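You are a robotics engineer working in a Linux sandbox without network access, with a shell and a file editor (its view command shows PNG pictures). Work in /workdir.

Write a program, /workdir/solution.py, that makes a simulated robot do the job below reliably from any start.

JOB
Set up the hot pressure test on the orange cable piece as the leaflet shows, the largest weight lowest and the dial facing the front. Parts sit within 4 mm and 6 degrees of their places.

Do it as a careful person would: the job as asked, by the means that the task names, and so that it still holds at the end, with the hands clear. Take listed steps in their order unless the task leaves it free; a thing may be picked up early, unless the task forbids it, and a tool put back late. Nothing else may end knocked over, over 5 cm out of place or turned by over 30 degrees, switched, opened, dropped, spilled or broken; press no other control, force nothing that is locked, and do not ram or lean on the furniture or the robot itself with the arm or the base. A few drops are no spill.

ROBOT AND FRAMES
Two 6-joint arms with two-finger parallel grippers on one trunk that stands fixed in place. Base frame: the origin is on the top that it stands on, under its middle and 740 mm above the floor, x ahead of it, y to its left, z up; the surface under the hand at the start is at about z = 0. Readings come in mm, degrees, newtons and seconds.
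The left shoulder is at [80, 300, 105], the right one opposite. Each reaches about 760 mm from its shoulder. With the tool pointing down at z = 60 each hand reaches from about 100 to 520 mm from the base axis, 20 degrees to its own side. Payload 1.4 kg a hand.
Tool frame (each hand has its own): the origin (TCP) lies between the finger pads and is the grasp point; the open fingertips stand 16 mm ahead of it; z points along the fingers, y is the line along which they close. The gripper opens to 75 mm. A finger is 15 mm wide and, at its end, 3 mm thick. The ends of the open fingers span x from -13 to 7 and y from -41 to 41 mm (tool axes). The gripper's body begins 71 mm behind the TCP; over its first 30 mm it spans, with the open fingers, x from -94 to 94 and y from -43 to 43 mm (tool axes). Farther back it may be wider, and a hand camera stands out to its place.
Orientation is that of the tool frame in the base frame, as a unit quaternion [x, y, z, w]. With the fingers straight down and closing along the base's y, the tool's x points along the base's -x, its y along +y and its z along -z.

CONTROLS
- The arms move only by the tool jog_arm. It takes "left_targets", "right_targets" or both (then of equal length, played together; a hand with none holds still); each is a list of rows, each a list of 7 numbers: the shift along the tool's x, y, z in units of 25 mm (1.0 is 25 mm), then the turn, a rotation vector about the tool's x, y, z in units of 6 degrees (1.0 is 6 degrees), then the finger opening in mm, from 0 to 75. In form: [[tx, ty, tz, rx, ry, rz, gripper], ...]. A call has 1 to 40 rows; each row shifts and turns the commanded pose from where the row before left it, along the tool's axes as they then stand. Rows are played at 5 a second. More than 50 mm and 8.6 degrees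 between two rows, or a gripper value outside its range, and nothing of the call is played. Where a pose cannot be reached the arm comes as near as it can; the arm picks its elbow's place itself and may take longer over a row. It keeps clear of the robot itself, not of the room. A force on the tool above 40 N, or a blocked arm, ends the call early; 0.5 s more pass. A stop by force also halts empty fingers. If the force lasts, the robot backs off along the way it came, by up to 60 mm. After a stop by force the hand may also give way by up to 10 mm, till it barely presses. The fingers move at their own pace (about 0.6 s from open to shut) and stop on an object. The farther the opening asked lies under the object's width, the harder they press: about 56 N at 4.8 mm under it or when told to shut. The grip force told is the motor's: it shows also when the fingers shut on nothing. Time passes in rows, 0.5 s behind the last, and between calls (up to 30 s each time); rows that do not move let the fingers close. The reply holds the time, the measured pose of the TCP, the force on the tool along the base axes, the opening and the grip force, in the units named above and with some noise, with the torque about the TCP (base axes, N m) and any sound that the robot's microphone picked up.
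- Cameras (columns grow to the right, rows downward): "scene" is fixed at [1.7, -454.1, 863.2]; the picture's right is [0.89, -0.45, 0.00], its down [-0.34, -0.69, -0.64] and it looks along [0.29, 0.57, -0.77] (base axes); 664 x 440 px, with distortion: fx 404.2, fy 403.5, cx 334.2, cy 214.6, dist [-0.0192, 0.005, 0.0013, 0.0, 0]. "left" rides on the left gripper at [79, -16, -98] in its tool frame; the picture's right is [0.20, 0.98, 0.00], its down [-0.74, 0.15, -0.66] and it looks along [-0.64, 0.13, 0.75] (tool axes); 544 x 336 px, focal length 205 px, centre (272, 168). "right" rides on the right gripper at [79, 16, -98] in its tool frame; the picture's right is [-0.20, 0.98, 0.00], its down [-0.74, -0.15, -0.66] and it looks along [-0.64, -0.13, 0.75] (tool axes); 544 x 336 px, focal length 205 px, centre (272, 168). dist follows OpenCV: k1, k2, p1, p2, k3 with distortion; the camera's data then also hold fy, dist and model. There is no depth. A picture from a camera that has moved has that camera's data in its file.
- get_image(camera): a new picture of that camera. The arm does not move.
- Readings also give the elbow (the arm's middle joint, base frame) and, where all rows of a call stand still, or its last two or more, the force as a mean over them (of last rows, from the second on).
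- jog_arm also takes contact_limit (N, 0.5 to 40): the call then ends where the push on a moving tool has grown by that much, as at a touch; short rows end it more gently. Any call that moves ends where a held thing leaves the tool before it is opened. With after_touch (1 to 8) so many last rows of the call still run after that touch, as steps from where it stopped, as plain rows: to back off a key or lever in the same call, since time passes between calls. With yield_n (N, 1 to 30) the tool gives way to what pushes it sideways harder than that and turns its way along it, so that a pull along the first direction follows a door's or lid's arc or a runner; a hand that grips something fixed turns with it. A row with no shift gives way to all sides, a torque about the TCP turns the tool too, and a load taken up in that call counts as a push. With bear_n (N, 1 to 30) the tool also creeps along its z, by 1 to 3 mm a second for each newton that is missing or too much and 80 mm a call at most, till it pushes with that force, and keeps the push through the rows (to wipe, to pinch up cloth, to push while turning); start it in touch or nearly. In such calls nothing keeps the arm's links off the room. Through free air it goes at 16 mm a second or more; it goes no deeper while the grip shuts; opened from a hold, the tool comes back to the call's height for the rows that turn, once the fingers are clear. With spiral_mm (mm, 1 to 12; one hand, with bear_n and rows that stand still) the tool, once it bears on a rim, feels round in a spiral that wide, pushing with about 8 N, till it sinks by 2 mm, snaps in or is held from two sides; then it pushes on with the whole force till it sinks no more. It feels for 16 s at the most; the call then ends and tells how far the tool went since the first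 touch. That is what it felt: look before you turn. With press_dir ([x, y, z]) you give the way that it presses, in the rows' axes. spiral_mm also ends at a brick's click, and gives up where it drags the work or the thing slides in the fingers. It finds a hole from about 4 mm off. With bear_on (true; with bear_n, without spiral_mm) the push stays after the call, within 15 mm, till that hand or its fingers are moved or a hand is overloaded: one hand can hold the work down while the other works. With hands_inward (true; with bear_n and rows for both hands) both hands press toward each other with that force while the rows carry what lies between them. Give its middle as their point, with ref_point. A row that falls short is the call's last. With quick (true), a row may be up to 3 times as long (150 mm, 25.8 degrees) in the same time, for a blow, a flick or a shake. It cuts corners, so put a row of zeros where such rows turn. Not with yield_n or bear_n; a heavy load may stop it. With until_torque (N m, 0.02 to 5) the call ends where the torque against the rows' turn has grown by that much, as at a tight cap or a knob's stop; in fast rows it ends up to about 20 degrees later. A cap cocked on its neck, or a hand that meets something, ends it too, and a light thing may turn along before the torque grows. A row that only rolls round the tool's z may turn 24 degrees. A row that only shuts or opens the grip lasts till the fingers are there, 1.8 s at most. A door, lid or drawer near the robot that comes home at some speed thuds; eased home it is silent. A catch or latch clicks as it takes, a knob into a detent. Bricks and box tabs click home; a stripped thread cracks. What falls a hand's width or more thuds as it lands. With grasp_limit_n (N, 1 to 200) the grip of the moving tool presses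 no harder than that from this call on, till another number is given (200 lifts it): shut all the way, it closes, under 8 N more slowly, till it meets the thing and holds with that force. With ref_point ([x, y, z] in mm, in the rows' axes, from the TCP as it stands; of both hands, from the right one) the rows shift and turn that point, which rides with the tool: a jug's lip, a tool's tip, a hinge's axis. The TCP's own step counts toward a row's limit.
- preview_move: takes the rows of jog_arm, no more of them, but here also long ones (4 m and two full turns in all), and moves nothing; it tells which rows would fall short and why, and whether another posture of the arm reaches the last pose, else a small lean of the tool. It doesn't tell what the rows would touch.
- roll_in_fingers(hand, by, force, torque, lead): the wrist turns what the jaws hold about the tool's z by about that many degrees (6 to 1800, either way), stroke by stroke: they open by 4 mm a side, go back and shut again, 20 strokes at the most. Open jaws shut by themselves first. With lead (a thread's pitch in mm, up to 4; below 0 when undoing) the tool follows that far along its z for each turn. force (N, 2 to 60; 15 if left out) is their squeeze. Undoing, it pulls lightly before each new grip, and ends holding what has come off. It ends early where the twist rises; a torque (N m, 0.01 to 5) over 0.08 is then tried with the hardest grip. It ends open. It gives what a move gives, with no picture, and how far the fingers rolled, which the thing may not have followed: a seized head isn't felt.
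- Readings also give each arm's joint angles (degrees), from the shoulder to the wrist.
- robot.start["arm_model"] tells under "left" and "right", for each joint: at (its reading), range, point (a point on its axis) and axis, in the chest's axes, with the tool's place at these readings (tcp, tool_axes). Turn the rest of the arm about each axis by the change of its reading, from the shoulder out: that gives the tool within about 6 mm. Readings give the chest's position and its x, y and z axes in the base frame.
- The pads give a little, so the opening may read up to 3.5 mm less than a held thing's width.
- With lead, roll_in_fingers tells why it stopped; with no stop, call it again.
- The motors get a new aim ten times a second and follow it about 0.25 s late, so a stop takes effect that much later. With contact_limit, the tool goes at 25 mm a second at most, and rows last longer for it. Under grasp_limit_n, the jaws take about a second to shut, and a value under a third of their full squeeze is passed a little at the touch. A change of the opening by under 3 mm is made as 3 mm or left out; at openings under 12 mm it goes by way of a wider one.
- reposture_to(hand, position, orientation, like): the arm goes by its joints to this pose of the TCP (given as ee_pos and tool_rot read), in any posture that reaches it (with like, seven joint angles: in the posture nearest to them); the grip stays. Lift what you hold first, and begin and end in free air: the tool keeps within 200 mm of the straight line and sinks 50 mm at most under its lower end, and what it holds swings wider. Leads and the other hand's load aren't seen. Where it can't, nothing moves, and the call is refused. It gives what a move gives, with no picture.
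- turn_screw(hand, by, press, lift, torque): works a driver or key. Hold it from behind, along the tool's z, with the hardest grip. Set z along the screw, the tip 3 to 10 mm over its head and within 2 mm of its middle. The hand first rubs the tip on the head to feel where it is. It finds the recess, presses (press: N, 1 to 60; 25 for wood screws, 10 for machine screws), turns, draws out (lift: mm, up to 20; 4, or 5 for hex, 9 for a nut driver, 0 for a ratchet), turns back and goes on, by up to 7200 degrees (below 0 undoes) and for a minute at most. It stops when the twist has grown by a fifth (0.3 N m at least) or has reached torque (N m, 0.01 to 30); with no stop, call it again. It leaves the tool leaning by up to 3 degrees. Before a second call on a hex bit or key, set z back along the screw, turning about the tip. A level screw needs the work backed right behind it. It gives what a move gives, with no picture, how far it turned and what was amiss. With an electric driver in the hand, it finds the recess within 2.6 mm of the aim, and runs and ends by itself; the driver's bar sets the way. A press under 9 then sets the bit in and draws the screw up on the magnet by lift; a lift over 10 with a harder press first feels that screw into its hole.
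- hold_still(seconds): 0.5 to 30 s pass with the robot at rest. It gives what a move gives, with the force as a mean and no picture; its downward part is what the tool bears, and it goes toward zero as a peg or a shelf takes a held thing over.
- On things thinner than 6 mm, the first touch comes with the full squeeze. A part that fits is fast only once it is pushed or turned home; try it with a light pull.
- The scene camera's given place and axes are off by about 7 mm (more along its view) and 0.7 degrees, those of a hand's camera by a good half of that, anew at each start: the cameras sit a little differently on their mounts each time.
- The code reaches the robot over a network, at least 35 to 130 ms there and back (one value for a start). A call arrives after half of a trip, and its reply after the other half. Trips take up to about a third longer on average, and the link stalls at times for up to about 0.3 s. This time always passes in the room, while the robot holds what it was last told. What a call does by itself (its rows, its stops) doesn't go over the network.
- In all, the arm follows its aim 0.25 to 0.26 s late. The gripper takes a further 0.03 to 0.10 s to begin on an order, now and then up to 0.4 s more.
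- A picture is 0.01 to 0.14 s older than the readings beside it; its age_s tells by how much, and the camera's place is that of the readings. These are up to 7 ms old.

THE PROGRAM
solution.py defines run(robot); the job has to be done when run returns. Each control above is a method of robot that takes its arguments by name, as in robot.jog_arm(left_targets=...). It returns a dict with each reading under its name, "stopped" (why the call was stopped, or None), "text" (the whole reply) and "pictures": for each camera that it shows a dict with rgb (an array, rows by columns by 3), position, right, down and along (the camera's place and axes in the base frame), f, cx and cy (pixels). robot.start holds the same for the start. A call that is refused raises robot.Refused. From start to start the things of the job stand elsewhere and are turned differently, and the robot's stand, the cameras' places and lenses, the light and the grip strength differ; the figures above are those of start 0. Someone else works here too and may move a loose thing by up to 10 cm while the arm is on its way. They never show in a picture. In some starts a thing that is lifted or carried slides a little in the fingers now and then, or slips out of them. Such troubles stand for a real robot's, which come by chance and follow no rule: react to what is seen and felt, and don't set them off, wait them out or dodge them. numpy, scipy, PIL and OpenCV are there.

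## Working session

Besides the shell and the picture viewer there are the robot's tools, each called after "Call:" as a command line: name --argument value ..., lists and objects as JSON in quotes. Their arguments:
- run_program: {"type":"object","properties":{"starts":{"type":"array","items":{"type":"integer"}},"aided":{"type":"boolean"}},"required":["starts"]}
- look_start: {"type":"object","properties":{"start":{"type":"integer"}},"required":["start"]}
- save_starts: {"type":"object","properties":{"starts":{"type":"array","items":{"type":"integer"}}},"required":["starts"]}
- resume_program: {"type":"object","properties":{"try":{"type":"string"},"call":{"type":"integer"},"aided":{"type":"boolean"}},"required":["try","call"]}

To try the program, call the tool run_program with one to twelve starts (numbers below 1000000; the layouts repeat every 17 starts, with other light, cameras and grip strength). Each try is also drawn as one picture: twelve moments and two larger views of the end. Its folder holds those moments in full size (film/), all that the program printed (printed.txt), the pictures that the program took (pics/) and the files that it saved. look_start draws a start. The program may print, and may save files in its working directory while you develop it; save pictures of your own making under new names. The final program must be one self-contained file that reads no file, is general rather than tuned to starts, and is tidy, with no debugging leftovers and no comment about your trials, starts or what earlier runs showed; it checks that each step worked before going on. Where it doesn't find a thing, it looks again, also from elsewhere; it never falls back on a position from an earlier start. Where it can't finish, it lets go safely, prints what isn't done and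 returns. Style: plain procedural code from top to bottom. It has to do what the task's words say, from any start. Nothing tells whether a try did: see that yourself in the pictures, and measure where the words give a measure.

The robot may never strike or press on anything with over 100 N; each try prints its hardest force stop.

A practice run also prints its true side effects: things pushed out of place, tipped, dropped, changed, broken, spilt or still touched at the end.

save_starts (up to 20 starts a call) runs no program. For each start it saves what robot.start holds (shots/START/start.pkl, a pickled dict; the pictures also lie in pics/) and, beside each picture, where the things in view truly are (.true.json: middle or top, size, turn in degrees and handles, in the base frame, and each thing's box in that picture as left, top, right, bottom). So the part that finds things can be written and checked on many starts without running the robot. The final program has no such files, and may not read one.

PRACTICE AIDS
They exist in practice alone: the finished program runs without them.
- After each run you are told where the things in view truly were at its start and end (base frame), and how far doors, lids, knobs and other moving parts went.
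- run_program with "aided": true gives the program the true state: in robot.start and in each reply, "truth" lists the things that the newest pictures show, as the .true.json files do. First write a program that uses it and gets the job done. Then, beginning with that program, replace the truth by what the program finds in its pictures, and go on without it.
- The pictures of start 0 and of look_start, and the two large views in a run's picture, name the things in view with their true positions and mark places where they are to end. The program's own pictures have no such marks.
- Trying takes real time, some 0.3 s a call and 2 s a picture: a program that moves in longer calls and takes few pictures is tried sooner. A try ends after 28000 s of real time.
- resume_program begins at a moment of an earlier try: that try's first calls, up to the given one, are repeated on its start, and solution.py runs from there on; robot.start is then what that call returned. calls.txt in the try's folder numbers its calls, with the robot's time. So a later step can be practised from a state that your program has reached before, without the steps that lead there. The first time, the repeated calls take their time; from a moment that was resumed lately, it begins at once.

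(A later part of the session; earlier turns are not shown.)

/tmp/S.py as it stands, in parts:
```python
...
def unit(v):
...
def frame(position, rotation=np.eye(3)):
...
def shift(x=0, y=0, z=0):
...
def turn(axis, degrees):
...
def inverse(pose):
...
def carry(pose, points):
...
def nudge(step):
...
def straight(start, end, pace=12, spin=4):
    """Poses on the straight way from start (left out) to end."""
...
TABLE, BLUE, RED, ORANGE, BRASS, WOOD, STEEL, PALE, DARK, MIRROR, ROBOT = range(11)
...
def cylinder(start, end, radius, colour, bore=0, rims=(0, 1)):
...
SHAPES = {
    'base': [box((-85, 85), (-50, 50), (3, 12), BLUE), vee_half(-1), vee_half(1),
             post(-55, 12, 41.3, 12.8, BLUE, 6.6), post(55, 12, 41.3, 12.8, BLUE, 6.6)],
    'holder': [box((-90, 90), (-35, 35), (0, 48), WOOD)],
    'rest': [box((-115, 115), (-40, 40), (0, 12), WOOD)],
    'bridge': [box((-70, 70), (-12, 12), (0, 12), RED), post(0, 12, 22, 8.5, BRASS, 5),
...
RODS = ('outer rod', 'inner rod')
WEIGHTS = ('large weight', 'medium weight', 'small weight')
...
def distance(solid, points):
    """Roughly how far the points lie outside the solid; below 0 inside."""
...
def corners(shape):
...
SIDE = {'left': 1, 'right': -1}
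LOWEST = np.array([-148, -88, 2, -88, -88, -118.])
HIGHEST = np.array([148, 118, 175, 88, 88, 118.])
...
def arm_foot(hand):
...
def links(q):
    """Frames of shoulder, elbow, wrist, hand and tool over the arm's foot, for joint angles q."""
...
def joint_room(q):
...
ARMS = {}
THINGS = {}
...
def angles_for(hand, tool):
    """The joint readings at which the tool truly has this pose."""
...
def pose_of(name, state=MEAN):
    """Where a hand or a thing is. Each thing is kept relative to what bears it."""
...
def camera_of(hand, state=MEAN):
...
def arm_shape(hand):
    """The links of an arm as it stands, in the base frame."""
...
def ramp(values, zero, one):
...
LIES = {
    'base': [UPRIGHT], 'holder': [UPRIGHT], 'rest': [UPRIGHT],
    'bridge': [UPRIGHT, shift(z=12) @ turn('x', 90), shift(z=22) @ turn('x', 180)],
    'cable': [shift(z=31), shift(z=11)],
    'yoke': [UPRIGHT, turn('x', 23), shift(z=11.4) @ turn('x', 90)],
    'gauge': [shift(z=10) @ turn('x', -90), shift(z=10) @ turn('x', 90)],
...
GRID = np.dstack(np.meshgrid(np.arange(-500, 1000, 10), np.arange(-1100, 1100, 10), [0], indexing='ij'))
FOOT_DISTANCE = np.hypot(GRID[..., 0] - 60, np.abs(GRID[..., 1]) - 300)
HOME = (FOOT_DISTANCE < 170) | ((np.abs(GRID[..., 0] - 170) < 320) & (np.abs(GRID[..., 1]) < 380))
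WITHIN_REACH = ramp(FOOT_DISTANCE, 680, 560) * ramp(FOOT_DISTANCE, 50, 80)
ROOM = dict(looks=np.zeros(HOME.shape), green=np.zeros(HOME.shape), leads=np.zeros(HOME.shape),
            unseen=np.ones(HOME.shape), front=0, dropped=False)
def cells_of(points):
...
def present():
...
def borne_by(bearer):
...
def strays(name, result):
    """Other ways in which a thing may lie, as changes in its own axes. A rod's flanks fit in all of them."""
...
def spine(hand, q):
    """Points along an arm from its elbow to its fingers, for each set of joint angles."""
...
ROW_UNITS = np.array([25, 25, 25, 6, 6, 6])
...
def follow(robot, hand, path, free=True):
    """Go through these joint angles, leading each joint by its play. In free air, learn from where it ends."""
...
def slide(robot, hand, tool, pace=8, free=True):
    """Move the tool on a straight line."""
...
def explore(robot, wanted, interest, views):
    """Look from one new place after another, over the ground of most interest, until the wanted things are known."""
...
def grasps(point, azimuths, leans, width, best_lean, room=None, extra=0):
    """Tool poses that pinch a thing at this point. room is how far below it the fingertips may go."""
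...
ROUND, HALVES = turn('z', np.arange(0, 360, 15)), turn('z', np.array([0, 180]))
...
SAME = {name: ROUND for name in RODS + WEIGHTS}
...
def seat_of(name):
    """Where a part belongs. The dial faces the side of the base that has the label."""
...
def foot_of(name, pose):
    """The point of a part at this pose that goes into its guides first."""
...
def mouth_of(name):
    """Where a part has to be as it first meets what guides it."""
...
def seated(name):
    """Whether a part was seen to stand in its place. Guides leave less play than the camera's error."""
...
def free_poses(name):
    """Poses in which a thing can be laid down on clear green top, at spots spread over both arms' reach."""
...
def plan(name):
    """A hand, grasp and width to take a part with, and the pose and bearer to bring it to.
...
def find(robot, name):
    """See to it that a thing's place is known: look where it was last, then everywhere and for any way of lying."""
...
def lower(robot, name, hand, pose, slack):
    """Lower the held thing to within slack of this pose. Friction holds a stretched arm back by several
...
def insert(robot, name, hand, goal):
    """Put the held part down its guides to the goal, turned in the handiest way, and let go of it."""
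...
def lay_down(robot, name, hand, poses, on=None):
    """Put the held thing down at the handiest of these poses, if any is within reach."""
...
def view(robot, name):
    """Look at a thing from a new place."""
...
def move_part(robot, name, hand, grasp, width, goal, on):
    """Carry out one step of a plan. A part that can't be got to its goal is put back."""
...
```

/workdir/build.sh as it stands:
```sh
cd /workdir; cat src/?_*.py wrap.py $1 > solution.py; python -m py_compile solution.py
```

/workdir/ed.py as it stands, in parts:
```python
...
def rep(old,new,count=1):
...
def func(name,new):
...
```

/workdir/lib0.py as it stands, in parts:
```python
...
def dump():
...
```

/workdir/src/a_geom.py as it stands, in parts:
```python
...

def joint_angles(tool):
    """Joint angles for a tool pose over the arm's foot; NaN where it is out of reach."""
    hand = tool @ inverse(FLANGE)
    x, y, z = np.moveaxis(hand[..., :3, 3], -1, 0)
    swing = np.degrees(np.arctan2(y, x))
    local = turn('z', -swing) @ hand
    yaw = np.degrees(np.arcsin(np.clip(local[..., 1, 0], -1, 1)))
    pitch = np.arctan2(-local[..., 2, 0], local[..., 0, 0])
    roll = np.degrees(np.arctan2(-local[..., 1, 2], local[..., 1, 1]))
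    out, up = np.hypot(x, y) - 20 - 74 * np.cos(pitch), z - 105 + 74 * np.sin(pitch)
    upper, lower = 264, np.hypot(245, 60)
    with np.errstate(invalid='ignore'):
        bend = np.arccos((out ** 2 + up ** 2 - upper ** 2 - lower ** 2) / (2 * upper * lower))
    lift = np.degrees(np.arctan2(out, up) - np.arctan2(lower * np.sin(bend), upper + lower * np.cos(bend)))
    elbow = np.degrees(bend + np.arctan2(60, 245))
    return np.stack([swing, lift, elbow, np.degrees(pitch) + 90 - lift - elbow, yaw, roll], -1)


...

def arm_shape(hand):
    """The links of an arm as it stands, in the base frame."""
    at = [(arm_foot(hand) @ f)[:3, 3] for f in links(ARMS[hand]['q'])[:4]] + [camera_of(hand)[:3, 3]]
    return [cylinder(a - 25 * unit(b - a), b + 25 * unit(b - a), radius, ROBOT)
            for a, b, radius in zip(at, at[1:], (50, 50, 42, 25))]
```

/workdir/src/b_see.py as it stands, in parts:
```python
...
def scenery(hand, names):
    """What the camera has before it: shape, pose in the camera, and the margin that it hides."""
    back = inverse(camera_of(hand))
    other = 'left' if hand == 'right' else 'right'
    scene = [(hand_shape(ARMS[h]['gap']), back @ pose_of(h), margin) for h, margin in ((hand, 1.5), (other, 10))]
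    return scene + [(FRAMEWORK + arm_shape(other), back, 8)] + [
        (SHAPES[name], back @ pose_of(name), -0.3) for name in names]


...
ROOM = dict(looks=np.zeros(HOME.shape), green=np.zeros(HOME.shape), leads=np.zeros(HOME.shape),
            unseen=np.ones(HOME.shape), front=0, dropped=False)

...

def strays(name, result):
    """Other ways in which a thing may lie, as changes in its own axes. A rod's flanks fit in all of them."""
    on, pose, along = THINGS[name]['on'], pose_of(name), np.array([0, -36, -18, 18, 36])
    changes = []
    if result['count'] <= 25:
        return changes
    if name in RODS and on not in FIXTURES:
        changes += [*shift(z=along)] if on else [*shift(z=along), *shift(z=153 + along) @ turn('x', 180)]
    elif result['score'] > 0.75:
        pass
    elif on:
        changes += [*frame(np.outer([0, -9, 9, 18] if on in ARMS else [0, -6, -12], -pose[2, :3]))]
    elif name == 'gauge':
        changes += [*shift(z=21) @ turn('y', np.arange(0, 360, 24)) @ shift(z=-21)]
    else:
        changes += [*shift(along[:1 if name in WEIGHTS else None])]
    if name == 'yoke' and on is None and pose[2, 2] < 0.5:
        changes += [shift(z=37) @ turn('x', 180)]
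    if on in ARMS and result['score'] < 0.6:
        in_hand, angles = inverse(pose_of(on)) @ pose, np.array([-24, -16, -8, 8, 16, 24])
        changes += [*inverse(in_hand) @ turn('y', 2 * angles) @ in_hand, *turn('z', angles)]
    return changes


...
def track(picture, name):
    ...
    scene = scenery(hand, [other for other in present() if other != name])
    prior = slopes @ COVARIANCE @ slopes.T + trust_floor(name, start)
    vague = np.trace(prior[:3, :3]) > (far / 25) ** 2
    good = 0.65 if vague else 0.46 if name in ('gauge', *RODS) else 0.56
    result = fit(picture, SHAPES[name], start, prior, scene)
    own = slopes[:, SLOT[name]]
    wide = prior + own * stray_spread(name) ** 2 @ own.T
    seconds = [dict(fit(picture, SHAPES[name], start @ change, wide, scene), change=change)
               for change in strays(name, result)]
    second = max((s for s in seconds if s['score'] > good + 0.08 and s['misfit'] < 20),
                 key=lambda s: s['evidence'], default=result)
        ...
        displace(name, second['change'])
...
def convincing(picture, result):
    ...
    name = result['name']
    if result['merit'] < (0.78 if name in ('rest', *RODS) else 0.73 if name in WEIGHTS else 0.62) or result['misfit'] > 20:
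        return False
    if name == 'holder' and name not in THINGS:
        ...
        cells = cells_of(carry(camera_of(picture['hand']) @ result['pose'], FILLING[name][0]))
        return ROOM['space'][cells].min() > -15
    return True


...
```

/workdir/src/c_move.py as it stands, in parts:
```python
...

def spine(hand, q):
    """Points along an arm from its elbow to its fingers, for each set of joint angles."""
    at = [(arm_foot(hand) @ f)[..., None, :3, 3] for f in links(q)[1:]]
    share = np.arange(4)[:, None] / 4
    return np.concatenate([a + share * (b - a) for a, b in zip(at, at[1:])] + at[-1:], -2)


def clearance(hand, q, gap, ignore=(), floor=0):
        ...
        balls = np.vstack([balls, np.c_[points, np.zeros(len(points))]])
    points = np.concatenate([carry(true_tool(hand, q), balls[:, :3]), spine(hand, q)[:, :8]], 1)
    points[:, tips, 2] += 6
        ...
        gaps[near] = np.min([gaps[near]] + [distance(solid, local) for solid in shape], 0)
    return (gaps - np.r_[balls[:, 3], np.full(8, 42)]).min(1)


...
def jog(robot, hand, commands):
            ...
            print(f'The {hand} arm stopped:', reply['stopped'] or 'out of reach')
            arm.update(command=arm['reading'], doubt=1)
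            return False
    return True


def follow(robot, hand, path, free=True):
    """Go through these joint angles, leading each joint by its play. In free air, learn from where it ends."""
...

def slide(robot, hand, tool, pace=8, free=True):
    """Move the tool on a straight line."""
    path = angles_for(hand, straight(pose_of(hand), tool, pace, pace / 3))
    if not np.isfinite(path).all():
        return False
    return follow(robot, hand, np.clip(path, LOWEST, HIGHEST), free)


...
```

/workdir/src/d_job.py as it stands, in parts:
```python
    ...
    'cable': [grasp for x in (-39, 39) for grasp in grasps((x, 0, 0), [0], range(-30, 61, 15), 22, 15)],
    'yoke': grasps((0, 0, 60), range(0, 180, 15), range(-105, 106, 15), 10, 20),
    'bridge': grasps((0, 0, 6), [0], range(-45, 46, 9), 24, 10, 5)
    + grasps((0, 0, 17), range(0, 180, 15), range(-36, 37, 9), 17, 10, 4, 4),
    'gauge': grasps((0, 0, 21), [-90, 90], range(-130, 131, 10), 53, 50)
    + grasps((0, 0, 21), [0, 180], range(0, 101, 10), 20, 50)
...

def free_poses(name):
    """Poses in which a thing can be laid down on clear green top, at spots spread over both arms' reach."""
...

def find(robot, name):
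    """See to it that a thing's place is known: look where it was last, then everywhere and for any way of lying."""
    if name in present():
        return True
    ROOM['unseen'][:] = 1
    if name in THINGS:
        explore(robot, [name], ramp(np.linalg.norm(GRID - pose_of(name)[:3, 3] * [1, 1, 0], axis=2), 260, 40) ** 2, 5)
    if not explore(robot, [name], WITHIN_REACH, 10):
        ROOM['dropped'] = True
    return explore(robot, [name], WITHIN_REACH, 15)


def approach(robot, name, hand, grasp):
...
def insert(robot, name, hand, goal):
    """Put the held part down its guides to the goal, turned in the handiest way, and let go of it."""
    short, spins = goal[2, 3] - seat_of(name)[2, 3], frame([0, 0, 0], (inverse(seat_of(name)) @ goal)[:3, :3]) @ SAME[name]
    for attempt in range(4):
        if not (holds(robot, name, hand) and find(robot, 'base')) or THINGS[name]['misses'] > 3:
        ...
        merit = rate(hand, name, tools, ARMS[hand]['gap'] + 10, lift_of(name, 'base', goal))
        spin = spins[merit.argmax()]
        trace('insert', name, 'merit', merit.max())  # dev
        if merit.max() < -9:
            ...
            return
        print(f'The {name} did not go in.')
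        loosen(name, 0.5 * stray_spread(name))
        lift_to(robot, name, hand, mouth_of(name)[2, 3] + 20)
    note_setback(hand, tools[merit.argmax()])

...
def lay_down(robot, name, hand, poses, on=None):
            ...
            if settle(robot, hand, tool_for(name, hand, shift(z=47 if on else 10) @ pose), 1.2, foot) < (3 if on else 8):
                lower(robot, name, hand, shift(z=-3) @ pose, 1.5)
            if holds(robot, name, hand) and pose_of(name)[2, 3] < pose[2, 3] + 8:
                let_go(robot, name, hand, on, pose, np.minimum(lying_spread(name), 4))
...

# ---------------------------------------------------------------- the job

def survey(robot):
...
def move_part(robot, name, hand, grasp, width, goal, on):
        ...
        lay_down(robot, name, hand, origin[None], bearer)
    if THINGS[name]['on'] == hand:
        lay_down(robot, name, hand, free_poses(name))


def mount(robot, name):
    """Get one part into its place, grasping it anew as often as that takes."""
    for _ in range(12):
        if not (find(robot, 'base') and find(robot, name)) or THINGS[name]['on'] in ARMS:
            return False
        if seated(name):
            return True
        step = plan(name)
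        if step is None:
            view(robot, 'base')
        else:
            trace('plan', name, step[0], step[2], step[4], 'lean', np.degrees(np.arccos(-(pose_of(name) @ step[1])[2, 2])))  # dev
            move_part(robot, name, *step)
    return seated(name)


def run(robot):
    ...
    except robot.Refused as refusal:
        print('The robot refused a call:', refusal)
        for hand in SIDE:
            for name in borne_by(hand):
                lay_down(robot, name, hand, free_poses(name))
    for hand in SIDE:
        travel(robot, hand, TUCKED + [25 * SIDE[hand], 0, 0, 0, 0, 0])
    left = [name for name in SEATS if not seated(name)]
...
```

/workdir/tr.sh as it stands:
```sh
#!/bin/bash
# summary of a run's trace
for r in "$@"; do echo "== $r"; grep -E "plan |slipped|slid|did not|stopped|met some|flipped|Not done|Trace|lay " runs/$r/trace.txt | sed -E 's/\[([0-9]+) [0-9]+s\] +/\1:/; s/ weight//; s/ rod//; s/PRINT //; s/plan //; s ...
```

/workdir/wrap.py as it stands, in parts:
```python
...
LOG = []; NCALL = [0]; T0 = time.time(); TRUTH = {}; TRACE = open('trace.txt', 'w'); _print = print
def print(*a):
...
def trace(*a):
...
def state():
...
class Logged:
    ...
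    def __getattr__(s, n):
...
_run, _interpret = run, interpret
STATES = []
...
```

View /workdir/v/a.png

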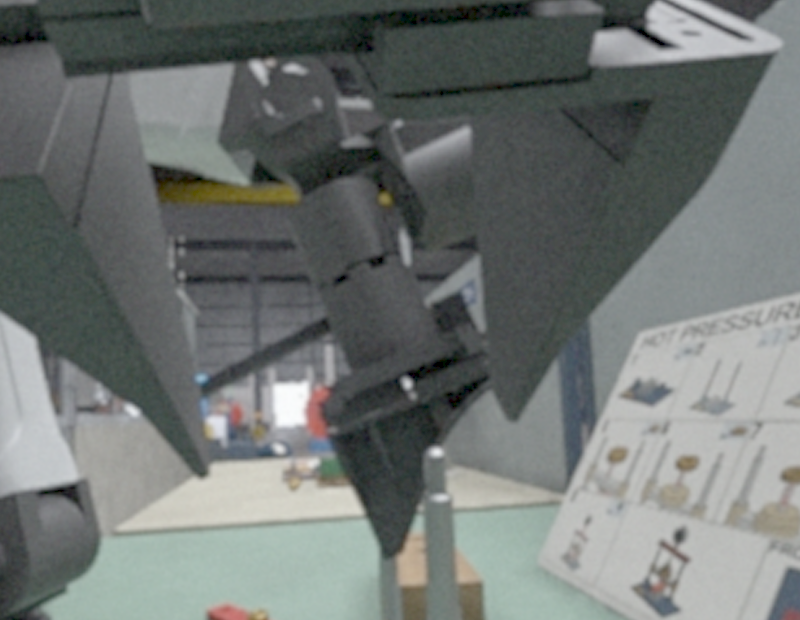

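```bash
cd /workdir && export OMP_NUM_THREADS=1; cp -r src src_017; cat > e.py <<'E'
from ed import *
# wrist motor
rep('''def joint_angles(tool):''','''def wrist_motor(frames):
    """The middle of the motor that stands out sideways from the wrist."""
    return frames[3][..., :3, :] @ [0, 0, 60, 1]


def joint_angles(tool):''')
func('arm_shape','''def arm_shape(hand):
    """The links of an arm as it stands, in the base frame."""
    frames = [arm_foot(hand) @ f for f in links(ARMS[hand]['q'])]
    shoulder, elbow, wrist, root, _ = (f[:3, 3] for f in frames)
    parts = [(shoulder, elbow, 50), (elbow, wrist, 50), (wrist, root, 42), (root, wrist_motor(frames), 34),
             (root, camera_of(hand)[:3, 3], 25)]
    return [cylinder(a - 25 * unit(b - a), b + 28 * unit(b - a), radius, ROBOT) for a, b, radius in parts]''')
func('spine','''def spine(hand, q):
    """Points along an arm from its elbow to its fingers, for each set of joint angles. The last five are the hand's."""
    frames = [arm_foot(hand) @ f for f in links(q)]
    at = [f[..., None, :3, 3] for f in frames[1:]]
    share = np.arange(4)[:, None] / 4
    between = [a + share * (b - a) for a, b in zip(at, at[1:])]
    return np.concatenate([wrist_motor(frames)[..., None, :], *between, at[-1]], -2)''')
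rep("spine(hand, q)[:, :8]], 1)","spine(hand, q)[:, :-5]], 1)")
rep("np.full(8, 42)","np.full(9, 42)")
rep('''            arm.update(command=arm['reading'], doubt=1)
            return False
''','''            arm.update(command=arm['reading'], doubt=1)
            return False
        if 'leant on' in reply['text']:
            print(f'The {hand} arm has brushed against something.')
            return False
''')
func('slide','''def slide(robot, hand, tool, pace=8, free=True):
    """Move the tool on a straight line, as far as the joints allow."""
    path = angles_for(hand, straight(pose_of(hand), tool, pace, pace / 3))
    able = np.append(joint_room(path) > -2.5, False).argmin()
    return able > 0 and follow(robot, hand, np.clip(path[:able], LOWEST, HIGHEST), free) and able == len(path)''')
# strays
rep("def strays(name, result):","def strays(hand, name, result):")
rep("for change in strays(name, result)]","for change in strays(hand, name, result)]")
rep("    if on in ARMS and result['score'] < 0.6:","    if on == hand and result['score'] < 0.6:")
# leniency
rep("front=0, dropped=False)","front=0, dropped=False, leniency=0)")
rep('''    if result['merit'] < (0.78 if name in ('rest', *RODS) else 0.73 if name in WEIGHTS else 0.62) or result['misfit'] > 20:
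        return False''','''    needed = 0.78 if name in ('rest', *RODS) else 0.73 if name in WEIGHTS else 0.62
    if result['merit'] < needed - ROOM['leniency'] or result['misfit'] > 20:
        return False''')
rep("return ROOM['space'][cells].min() > -15","return np.median(ROOM['space'][cells]) > -10")
func('find','''def find(robot, name):
    """See to it that a thing's place is known: look where it was last, then everywhere, and ever more leniently."""
    for leniency in (0, 0.08, 0.16):
        if name in present():
            break
        ROOM.update(unseen=np.ones(HOME.shape), leniency=leniency)
        if name in THINGS:
            near = np.linalg.norm(GRID - pose_of(name)[:3, 3] * [1, 1, 0], axis=2)
            explore(robot, [name], ramp(near, 260, 40) ** 2, 5)
        ROOM['dropped'] |= not explore(robot, [name], WITHIN_REACH, 8)
    ROOM['leniency'] = 0
    return name in present()''')
# yoke by its bar
rep("""    'yoke': grasps((0, 0, 60), range(0, 180, 15), range(-105, 106, 15), 10, 20),
""","""    'yoke': grasps((0, 0, 60), range(0, 180, 15), range(-105, 106, 15), 10, 20)
    + [(shift(x, 0, 18) @ turn('x', 90) @ pose, width, cost) for x in (-30, 30)
       for pose, width, cost in grasps((0, 0, 0), [0, 180], range(-30, 31, 15), 12, 0, 9, 24)],
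""")
func('free_poses','''def free_poses(name, hands=tuple(SIDE)):
    """Poses in which a thing can be laid down on clear green top, at spots spread over these arms' reach."""
    room = np.min([ROOM['space'] - 25, FOOT_DISTANCE - 100, np.hypot(GRID[..., 0] + 20, GRID[..., 1]) - 70], 0)
    for other in set(THINGS) - {name}:
        local = carry(inverse(pose_of(other)), GRID + [0, 0, 8])
        room = np.min([room] + [distance(solid, local) for solid in SHAPES[other]], 0)
    ends = corners(SHAPES[name])
    middle = (ends.min(0) + ends.max(0)) / 2
    reach = np.min([np.linalg.norm(GRID - arm_foot(hand)[:3, 3], axis=2) for hand in hands], 0)
    merit = np.minimum(room - np.linalg.norm(ends - middle, axis=1).max(), 57) - 0.075 * np.abs(reach - 300)
    usable = (reach < 430) & (room > 35) & (cv2.blur(np.float32(ROOM['green'] > 0), (9, 9)) > 0.6)
    lies = {'yoke': LIES[name][1:], 'gauge': LIES[name], 'cable': LIES[name][1:]}.get(name, LIES[name][:1])
    poses = [np.zeros((0, 4, 4))]
    while usable.any() and len(poses) < 10 * len(lies):
        spot = GRID[usable][merit[usable].argmax()]
        for lie in lies:
            lie = frame(-(lie[:3] @ [*middle, 1]) * [1, 1, 0]) @ lie
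            poses.append(frame(spot) @ ROUND[::24 if name in WEIGHTS else 2] @ lie)
        usable &= np.linalg.norm(GRID - spot, axis=2) > 110
    poses = np.vstack(poses)
    return poses[room[cells_of(carry(poses, ends))].min(1) > 15]''')
rep('''    short, spins = goal[2, 3] - seat_of(name)[2, 3], frame([0, 0, 0], (inverse(seat_of(name)) @ goal)[:3, :3]) @ SAME[name]
    for attempt in range(4):''','''    short, aside = goal[2, 3] - seat_of(name)[2, 3], np.zeros(2)
    spins = frame([0, 0, 0], (inverse(seat_of(name)) @ goal)[:3, :3]) @ SAME[name]
    for attempt in range(7):''')
rep("        spin = spins[merit.argmax()]\n        trace('insert', name, 'merit', merit.max())","        spin = shift(*aside) @ spins[merit.argmax()]\n        trace('insert', name, 'merit', merit.max(), aside)")
rep('''        print(f'The {name} did not go in.')
''','''        print(f'The {name} did not go in.')
        drift = (foot_of(name, inverse(mouth_of(name)) @ pose_of(name)))[:2] - aside
        aside = -drift * min(0.6, 1.5 / np.hypot(*drift)) + np.random.normal(0, 0.7 * (attempt > 1), 2)
''')
rep('''                lower(robot, name, hand, shift(z=-3) @ pose, 1.5)
''','''                if not on or lower(robot, name, hand, shift(z=29) @ pose, 5):
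                    lower(robot, name, hand, shift(z=-3) @ pose, 1.5)
''')
rep('''# ---------------------------------------------------------------- the job
''','''def set_aside(robot, name, hand):
    """Free a hand of its load: on any clear spot, and a little above it if the fingers are in the way."""
    for up in (0, 10, 25):
        if THINGS[name]['on'] == hand:
            lay_down(robot, name, hand, shift(z=up) @ free_poses(name, [hand]))


# ---------------------------------------------------------------- the job
''')
rep('''    if THINGS[name]['on'] == hand:
        lay_down(robot, name, hand, free_poses(name))


def mount''','''    set_aside(robot, name, hand)


def mount''')
func('mount','''def mount(robot, name):
    """Get one part into its place, grasping it anew as often as that takes."""
    for _ in range(20):
        hand = THINGS.get(name, {}).get('on')
        if hand in ARMS:
            THINGS[name]['misses'] = 0
            insert(robot, name, hand, seat_of(name))
            set_aside(robot, name, hand)
        elif not (find(robot, 'base') and find(robot, name)) or seated(name):
            break
        elif step := plan(name):
            trace('plan', name, step[0], step[2], step[4], 'lean', np.degrees(np.arccos(-(pose_of(name) @ step[1])[2, 2])))  # dev
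            move_part(robot, name, *step)
        else:
            view(robot, name)
    return seated(name)''')
rep('''        print('The robot refused a call:', refusal)
        for hand in SIDE:
            for name in borne_by(hand):
                lay_down(robot, name, hand, free_poses(name))
    for hand in SIDE:
''','''        print('The robot refused a call:', refusal)
    for hand in SIDE:
        for name in borne_by(hand):
            set_aside(robot, name, hand)
''')
E
python e.py && cat > drops.py <<'E'


# dev: open the fingers during lifts, to exercise the recovery
import random as _random
DROPPED = {}
class Dropper(Logged):
    def jog_arm(s, **k):
        h = 'left' if 'left_targets' in k else 'right'; rows = k[h + '_targets']; call = Logged.__getattr__(s, 'jog_arm')
        for name in borne_by(h):
            if name not in DROPPED:
                DROPPED[name] = (pose_of(h)[:3, 3], _random.choice([25, 30, 35, 50, 75, 110]) if _random.random() < 0.55 else 1e9)
            p0, d = DROPPED[name]; T = pose_of(h)
            for i, r in enumerate(rows):
                T = T @ nudge(np.array(r[:6]) * ROW_UNITS)
                if np.linalg.norm(T[:3, 3] - p0) > d + 4:
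                    DROPPED[name] = (p0, 1e9); g = min(ARMS[h]['gap'] + 8, 75); trace('INJECT', name, d)
                    r = dict(call(**{h + '_targets': rows[:i + 1] + [[0] * 7] + [[0] * 6 + [g]] * 3 + [[0] * 7] * 4}))
                    r['stopped'] = 'injected'
                    if r[h + '_finger_gap'] > 3.5: trace('   still held', r[h + '_finger_gap'])
                    return r
        return call(**k)
def run(robot):
    try:
        _run(Dropper(robot))
    except Exception:
        print(traceback.format_exc())
    finally:
        trace('end')
        pickle.dump(dict(start=dict(robot.start), log=LOG, states=STATES, final=state()), open('log.pkl', 'wb'))
E
sed -i 's/plan |slipped/INJECT|brushed|plan |slipped/' tr.sh; cat sim.py | head -40; time python sim.py 0,4,5,6 | cut -c1-330
```

```text
from dev import *
def world(s,seed=0):
    S=fresh();st=pickle.load(open(f'shots/{s}/start.pkl','rb'));S.set_up(st);T=truth_of(s);rnd=np.random.default_rng(seed)
    for n in S.NAMES:
        if n in S.RODS:
            continue
        ts=[t for t in T if t['name']==TN[n]]
        if not ts: print('no',n);continue
        t=ts[0];lie=np.eye(4)
        if n=='gauge': lie=S.turn('x',-90 if s!=3 else 90)
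        if n=='yoke': lie=S.turn('x',t['tilt'])
        R=S.turn('z',t['yaw']+(180*rnd.integers(2) if n=='gauge' else 0))@lie;e=S.corners(S.SHAPES[n]);c=(e.min(0)+e.max(0))/2
        p=np.array(t['centre'],float)-R[:3,:3]@c
        if n in('rest','base'): p[2]=0
        S.put(n,None,S.frame(p)@R,np.zeros(6))
    for n,x in zip(S.RODS,(-60,-10)): S.put(n,'holder',S.shift(x,0,6),np.zeros(6))
    G=S.GRID;blocked=np.zeros(G.shape[:2],bool)
    for t in T:
        if t['name']=='leaflet':
            L=S.carry(S.inverse(S.frame([*t['centre'][:2],0])@S.turn('z',t['yaw'])),G);blocked|=((abs(L[...,0])<220)&(L[...,1]>-96))|(L[...,1]>130)
    blocked|=(G[...,0]<-60)
    S.ROOM['space']=10*(S.distance_transform_edt(~blocked)-S.distance_transform_edt(blocked));S.ROOM['front']=1;S.ROOM['green']=1.*~blocked
    for h in S.SIDE: S.ARMS[h]['q']=S.TUCKED+0
    S.ORDER=S.order_of_work()
    return S
def tilt(T): return np.degrees(np.arccos(-T[2,2]))
if __name__=='__main__':
  for s in map(int,sys.argv[1].split(',')):
    S=world(s,int(sys.argv[2]) if len(sys.argv)>2 else 0);out=[];t0=time.time();tr=[];S.trace=lambda *a:tr.append(a)
    for n in S.ORDER:
        if n not in S.THINGS: continue
        o=n[:3]+':'
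        for it in range(4):
            tr.clear();p=S.plan(n)
            if p is None: o+='-----(%d)'%tr[0][2];break
            h,g,w,goal,on=p;final=on=='base' and np.allclose(goal,S.seat_of(n))
            o+='%s%s%.0f/%.0f%s'%(h[0],'' if final else '>seat' if on else '>top',tr[0][3] if tr[0][3]>0 else 0,tilt(goal@g),'B' if w==17 else '')
            if final: break
            o+=',';S.put(n,on,S.inverse(S.pose_of(on))@goal,np.zeros(6))
        out.append(o)
0 inn:l111/20 out:l114/10 cab:r100/45 yok:l109/30 lar:l101/15 med:l101/10 sma:l98/35 bri:l90/36B gau:l89/90 12s
4 inn:r107/50 out:r99/60 cab:r98/15 yok:l87/60 lar:r91/30 med:l95/40 sma:r98/40 bri:l>top0/36B,l103/36B gau:l69/69 8s
5 inn:r106/10 out:r113/20 cab:r99/15 yok:r>top0/22,r106/45 lar:r99/15 med:r87/0 sma:r100/15 bri:r84/27B gau:l>seat70/60,l100/80 9s
6 out:l112/10 inn:l114/10 cab:r99/45 yok:r108/45 lar:l99/20 med:l101/10 sma:r100/25 bri:l107/27B gau:r>top0/30,r96/60 11s
real	0m47.373s
user	0m45.421s
sys	0m1.763s
```

```bash
cd /workdir && bash build.sh drops.py
```

```text
(no output)
```

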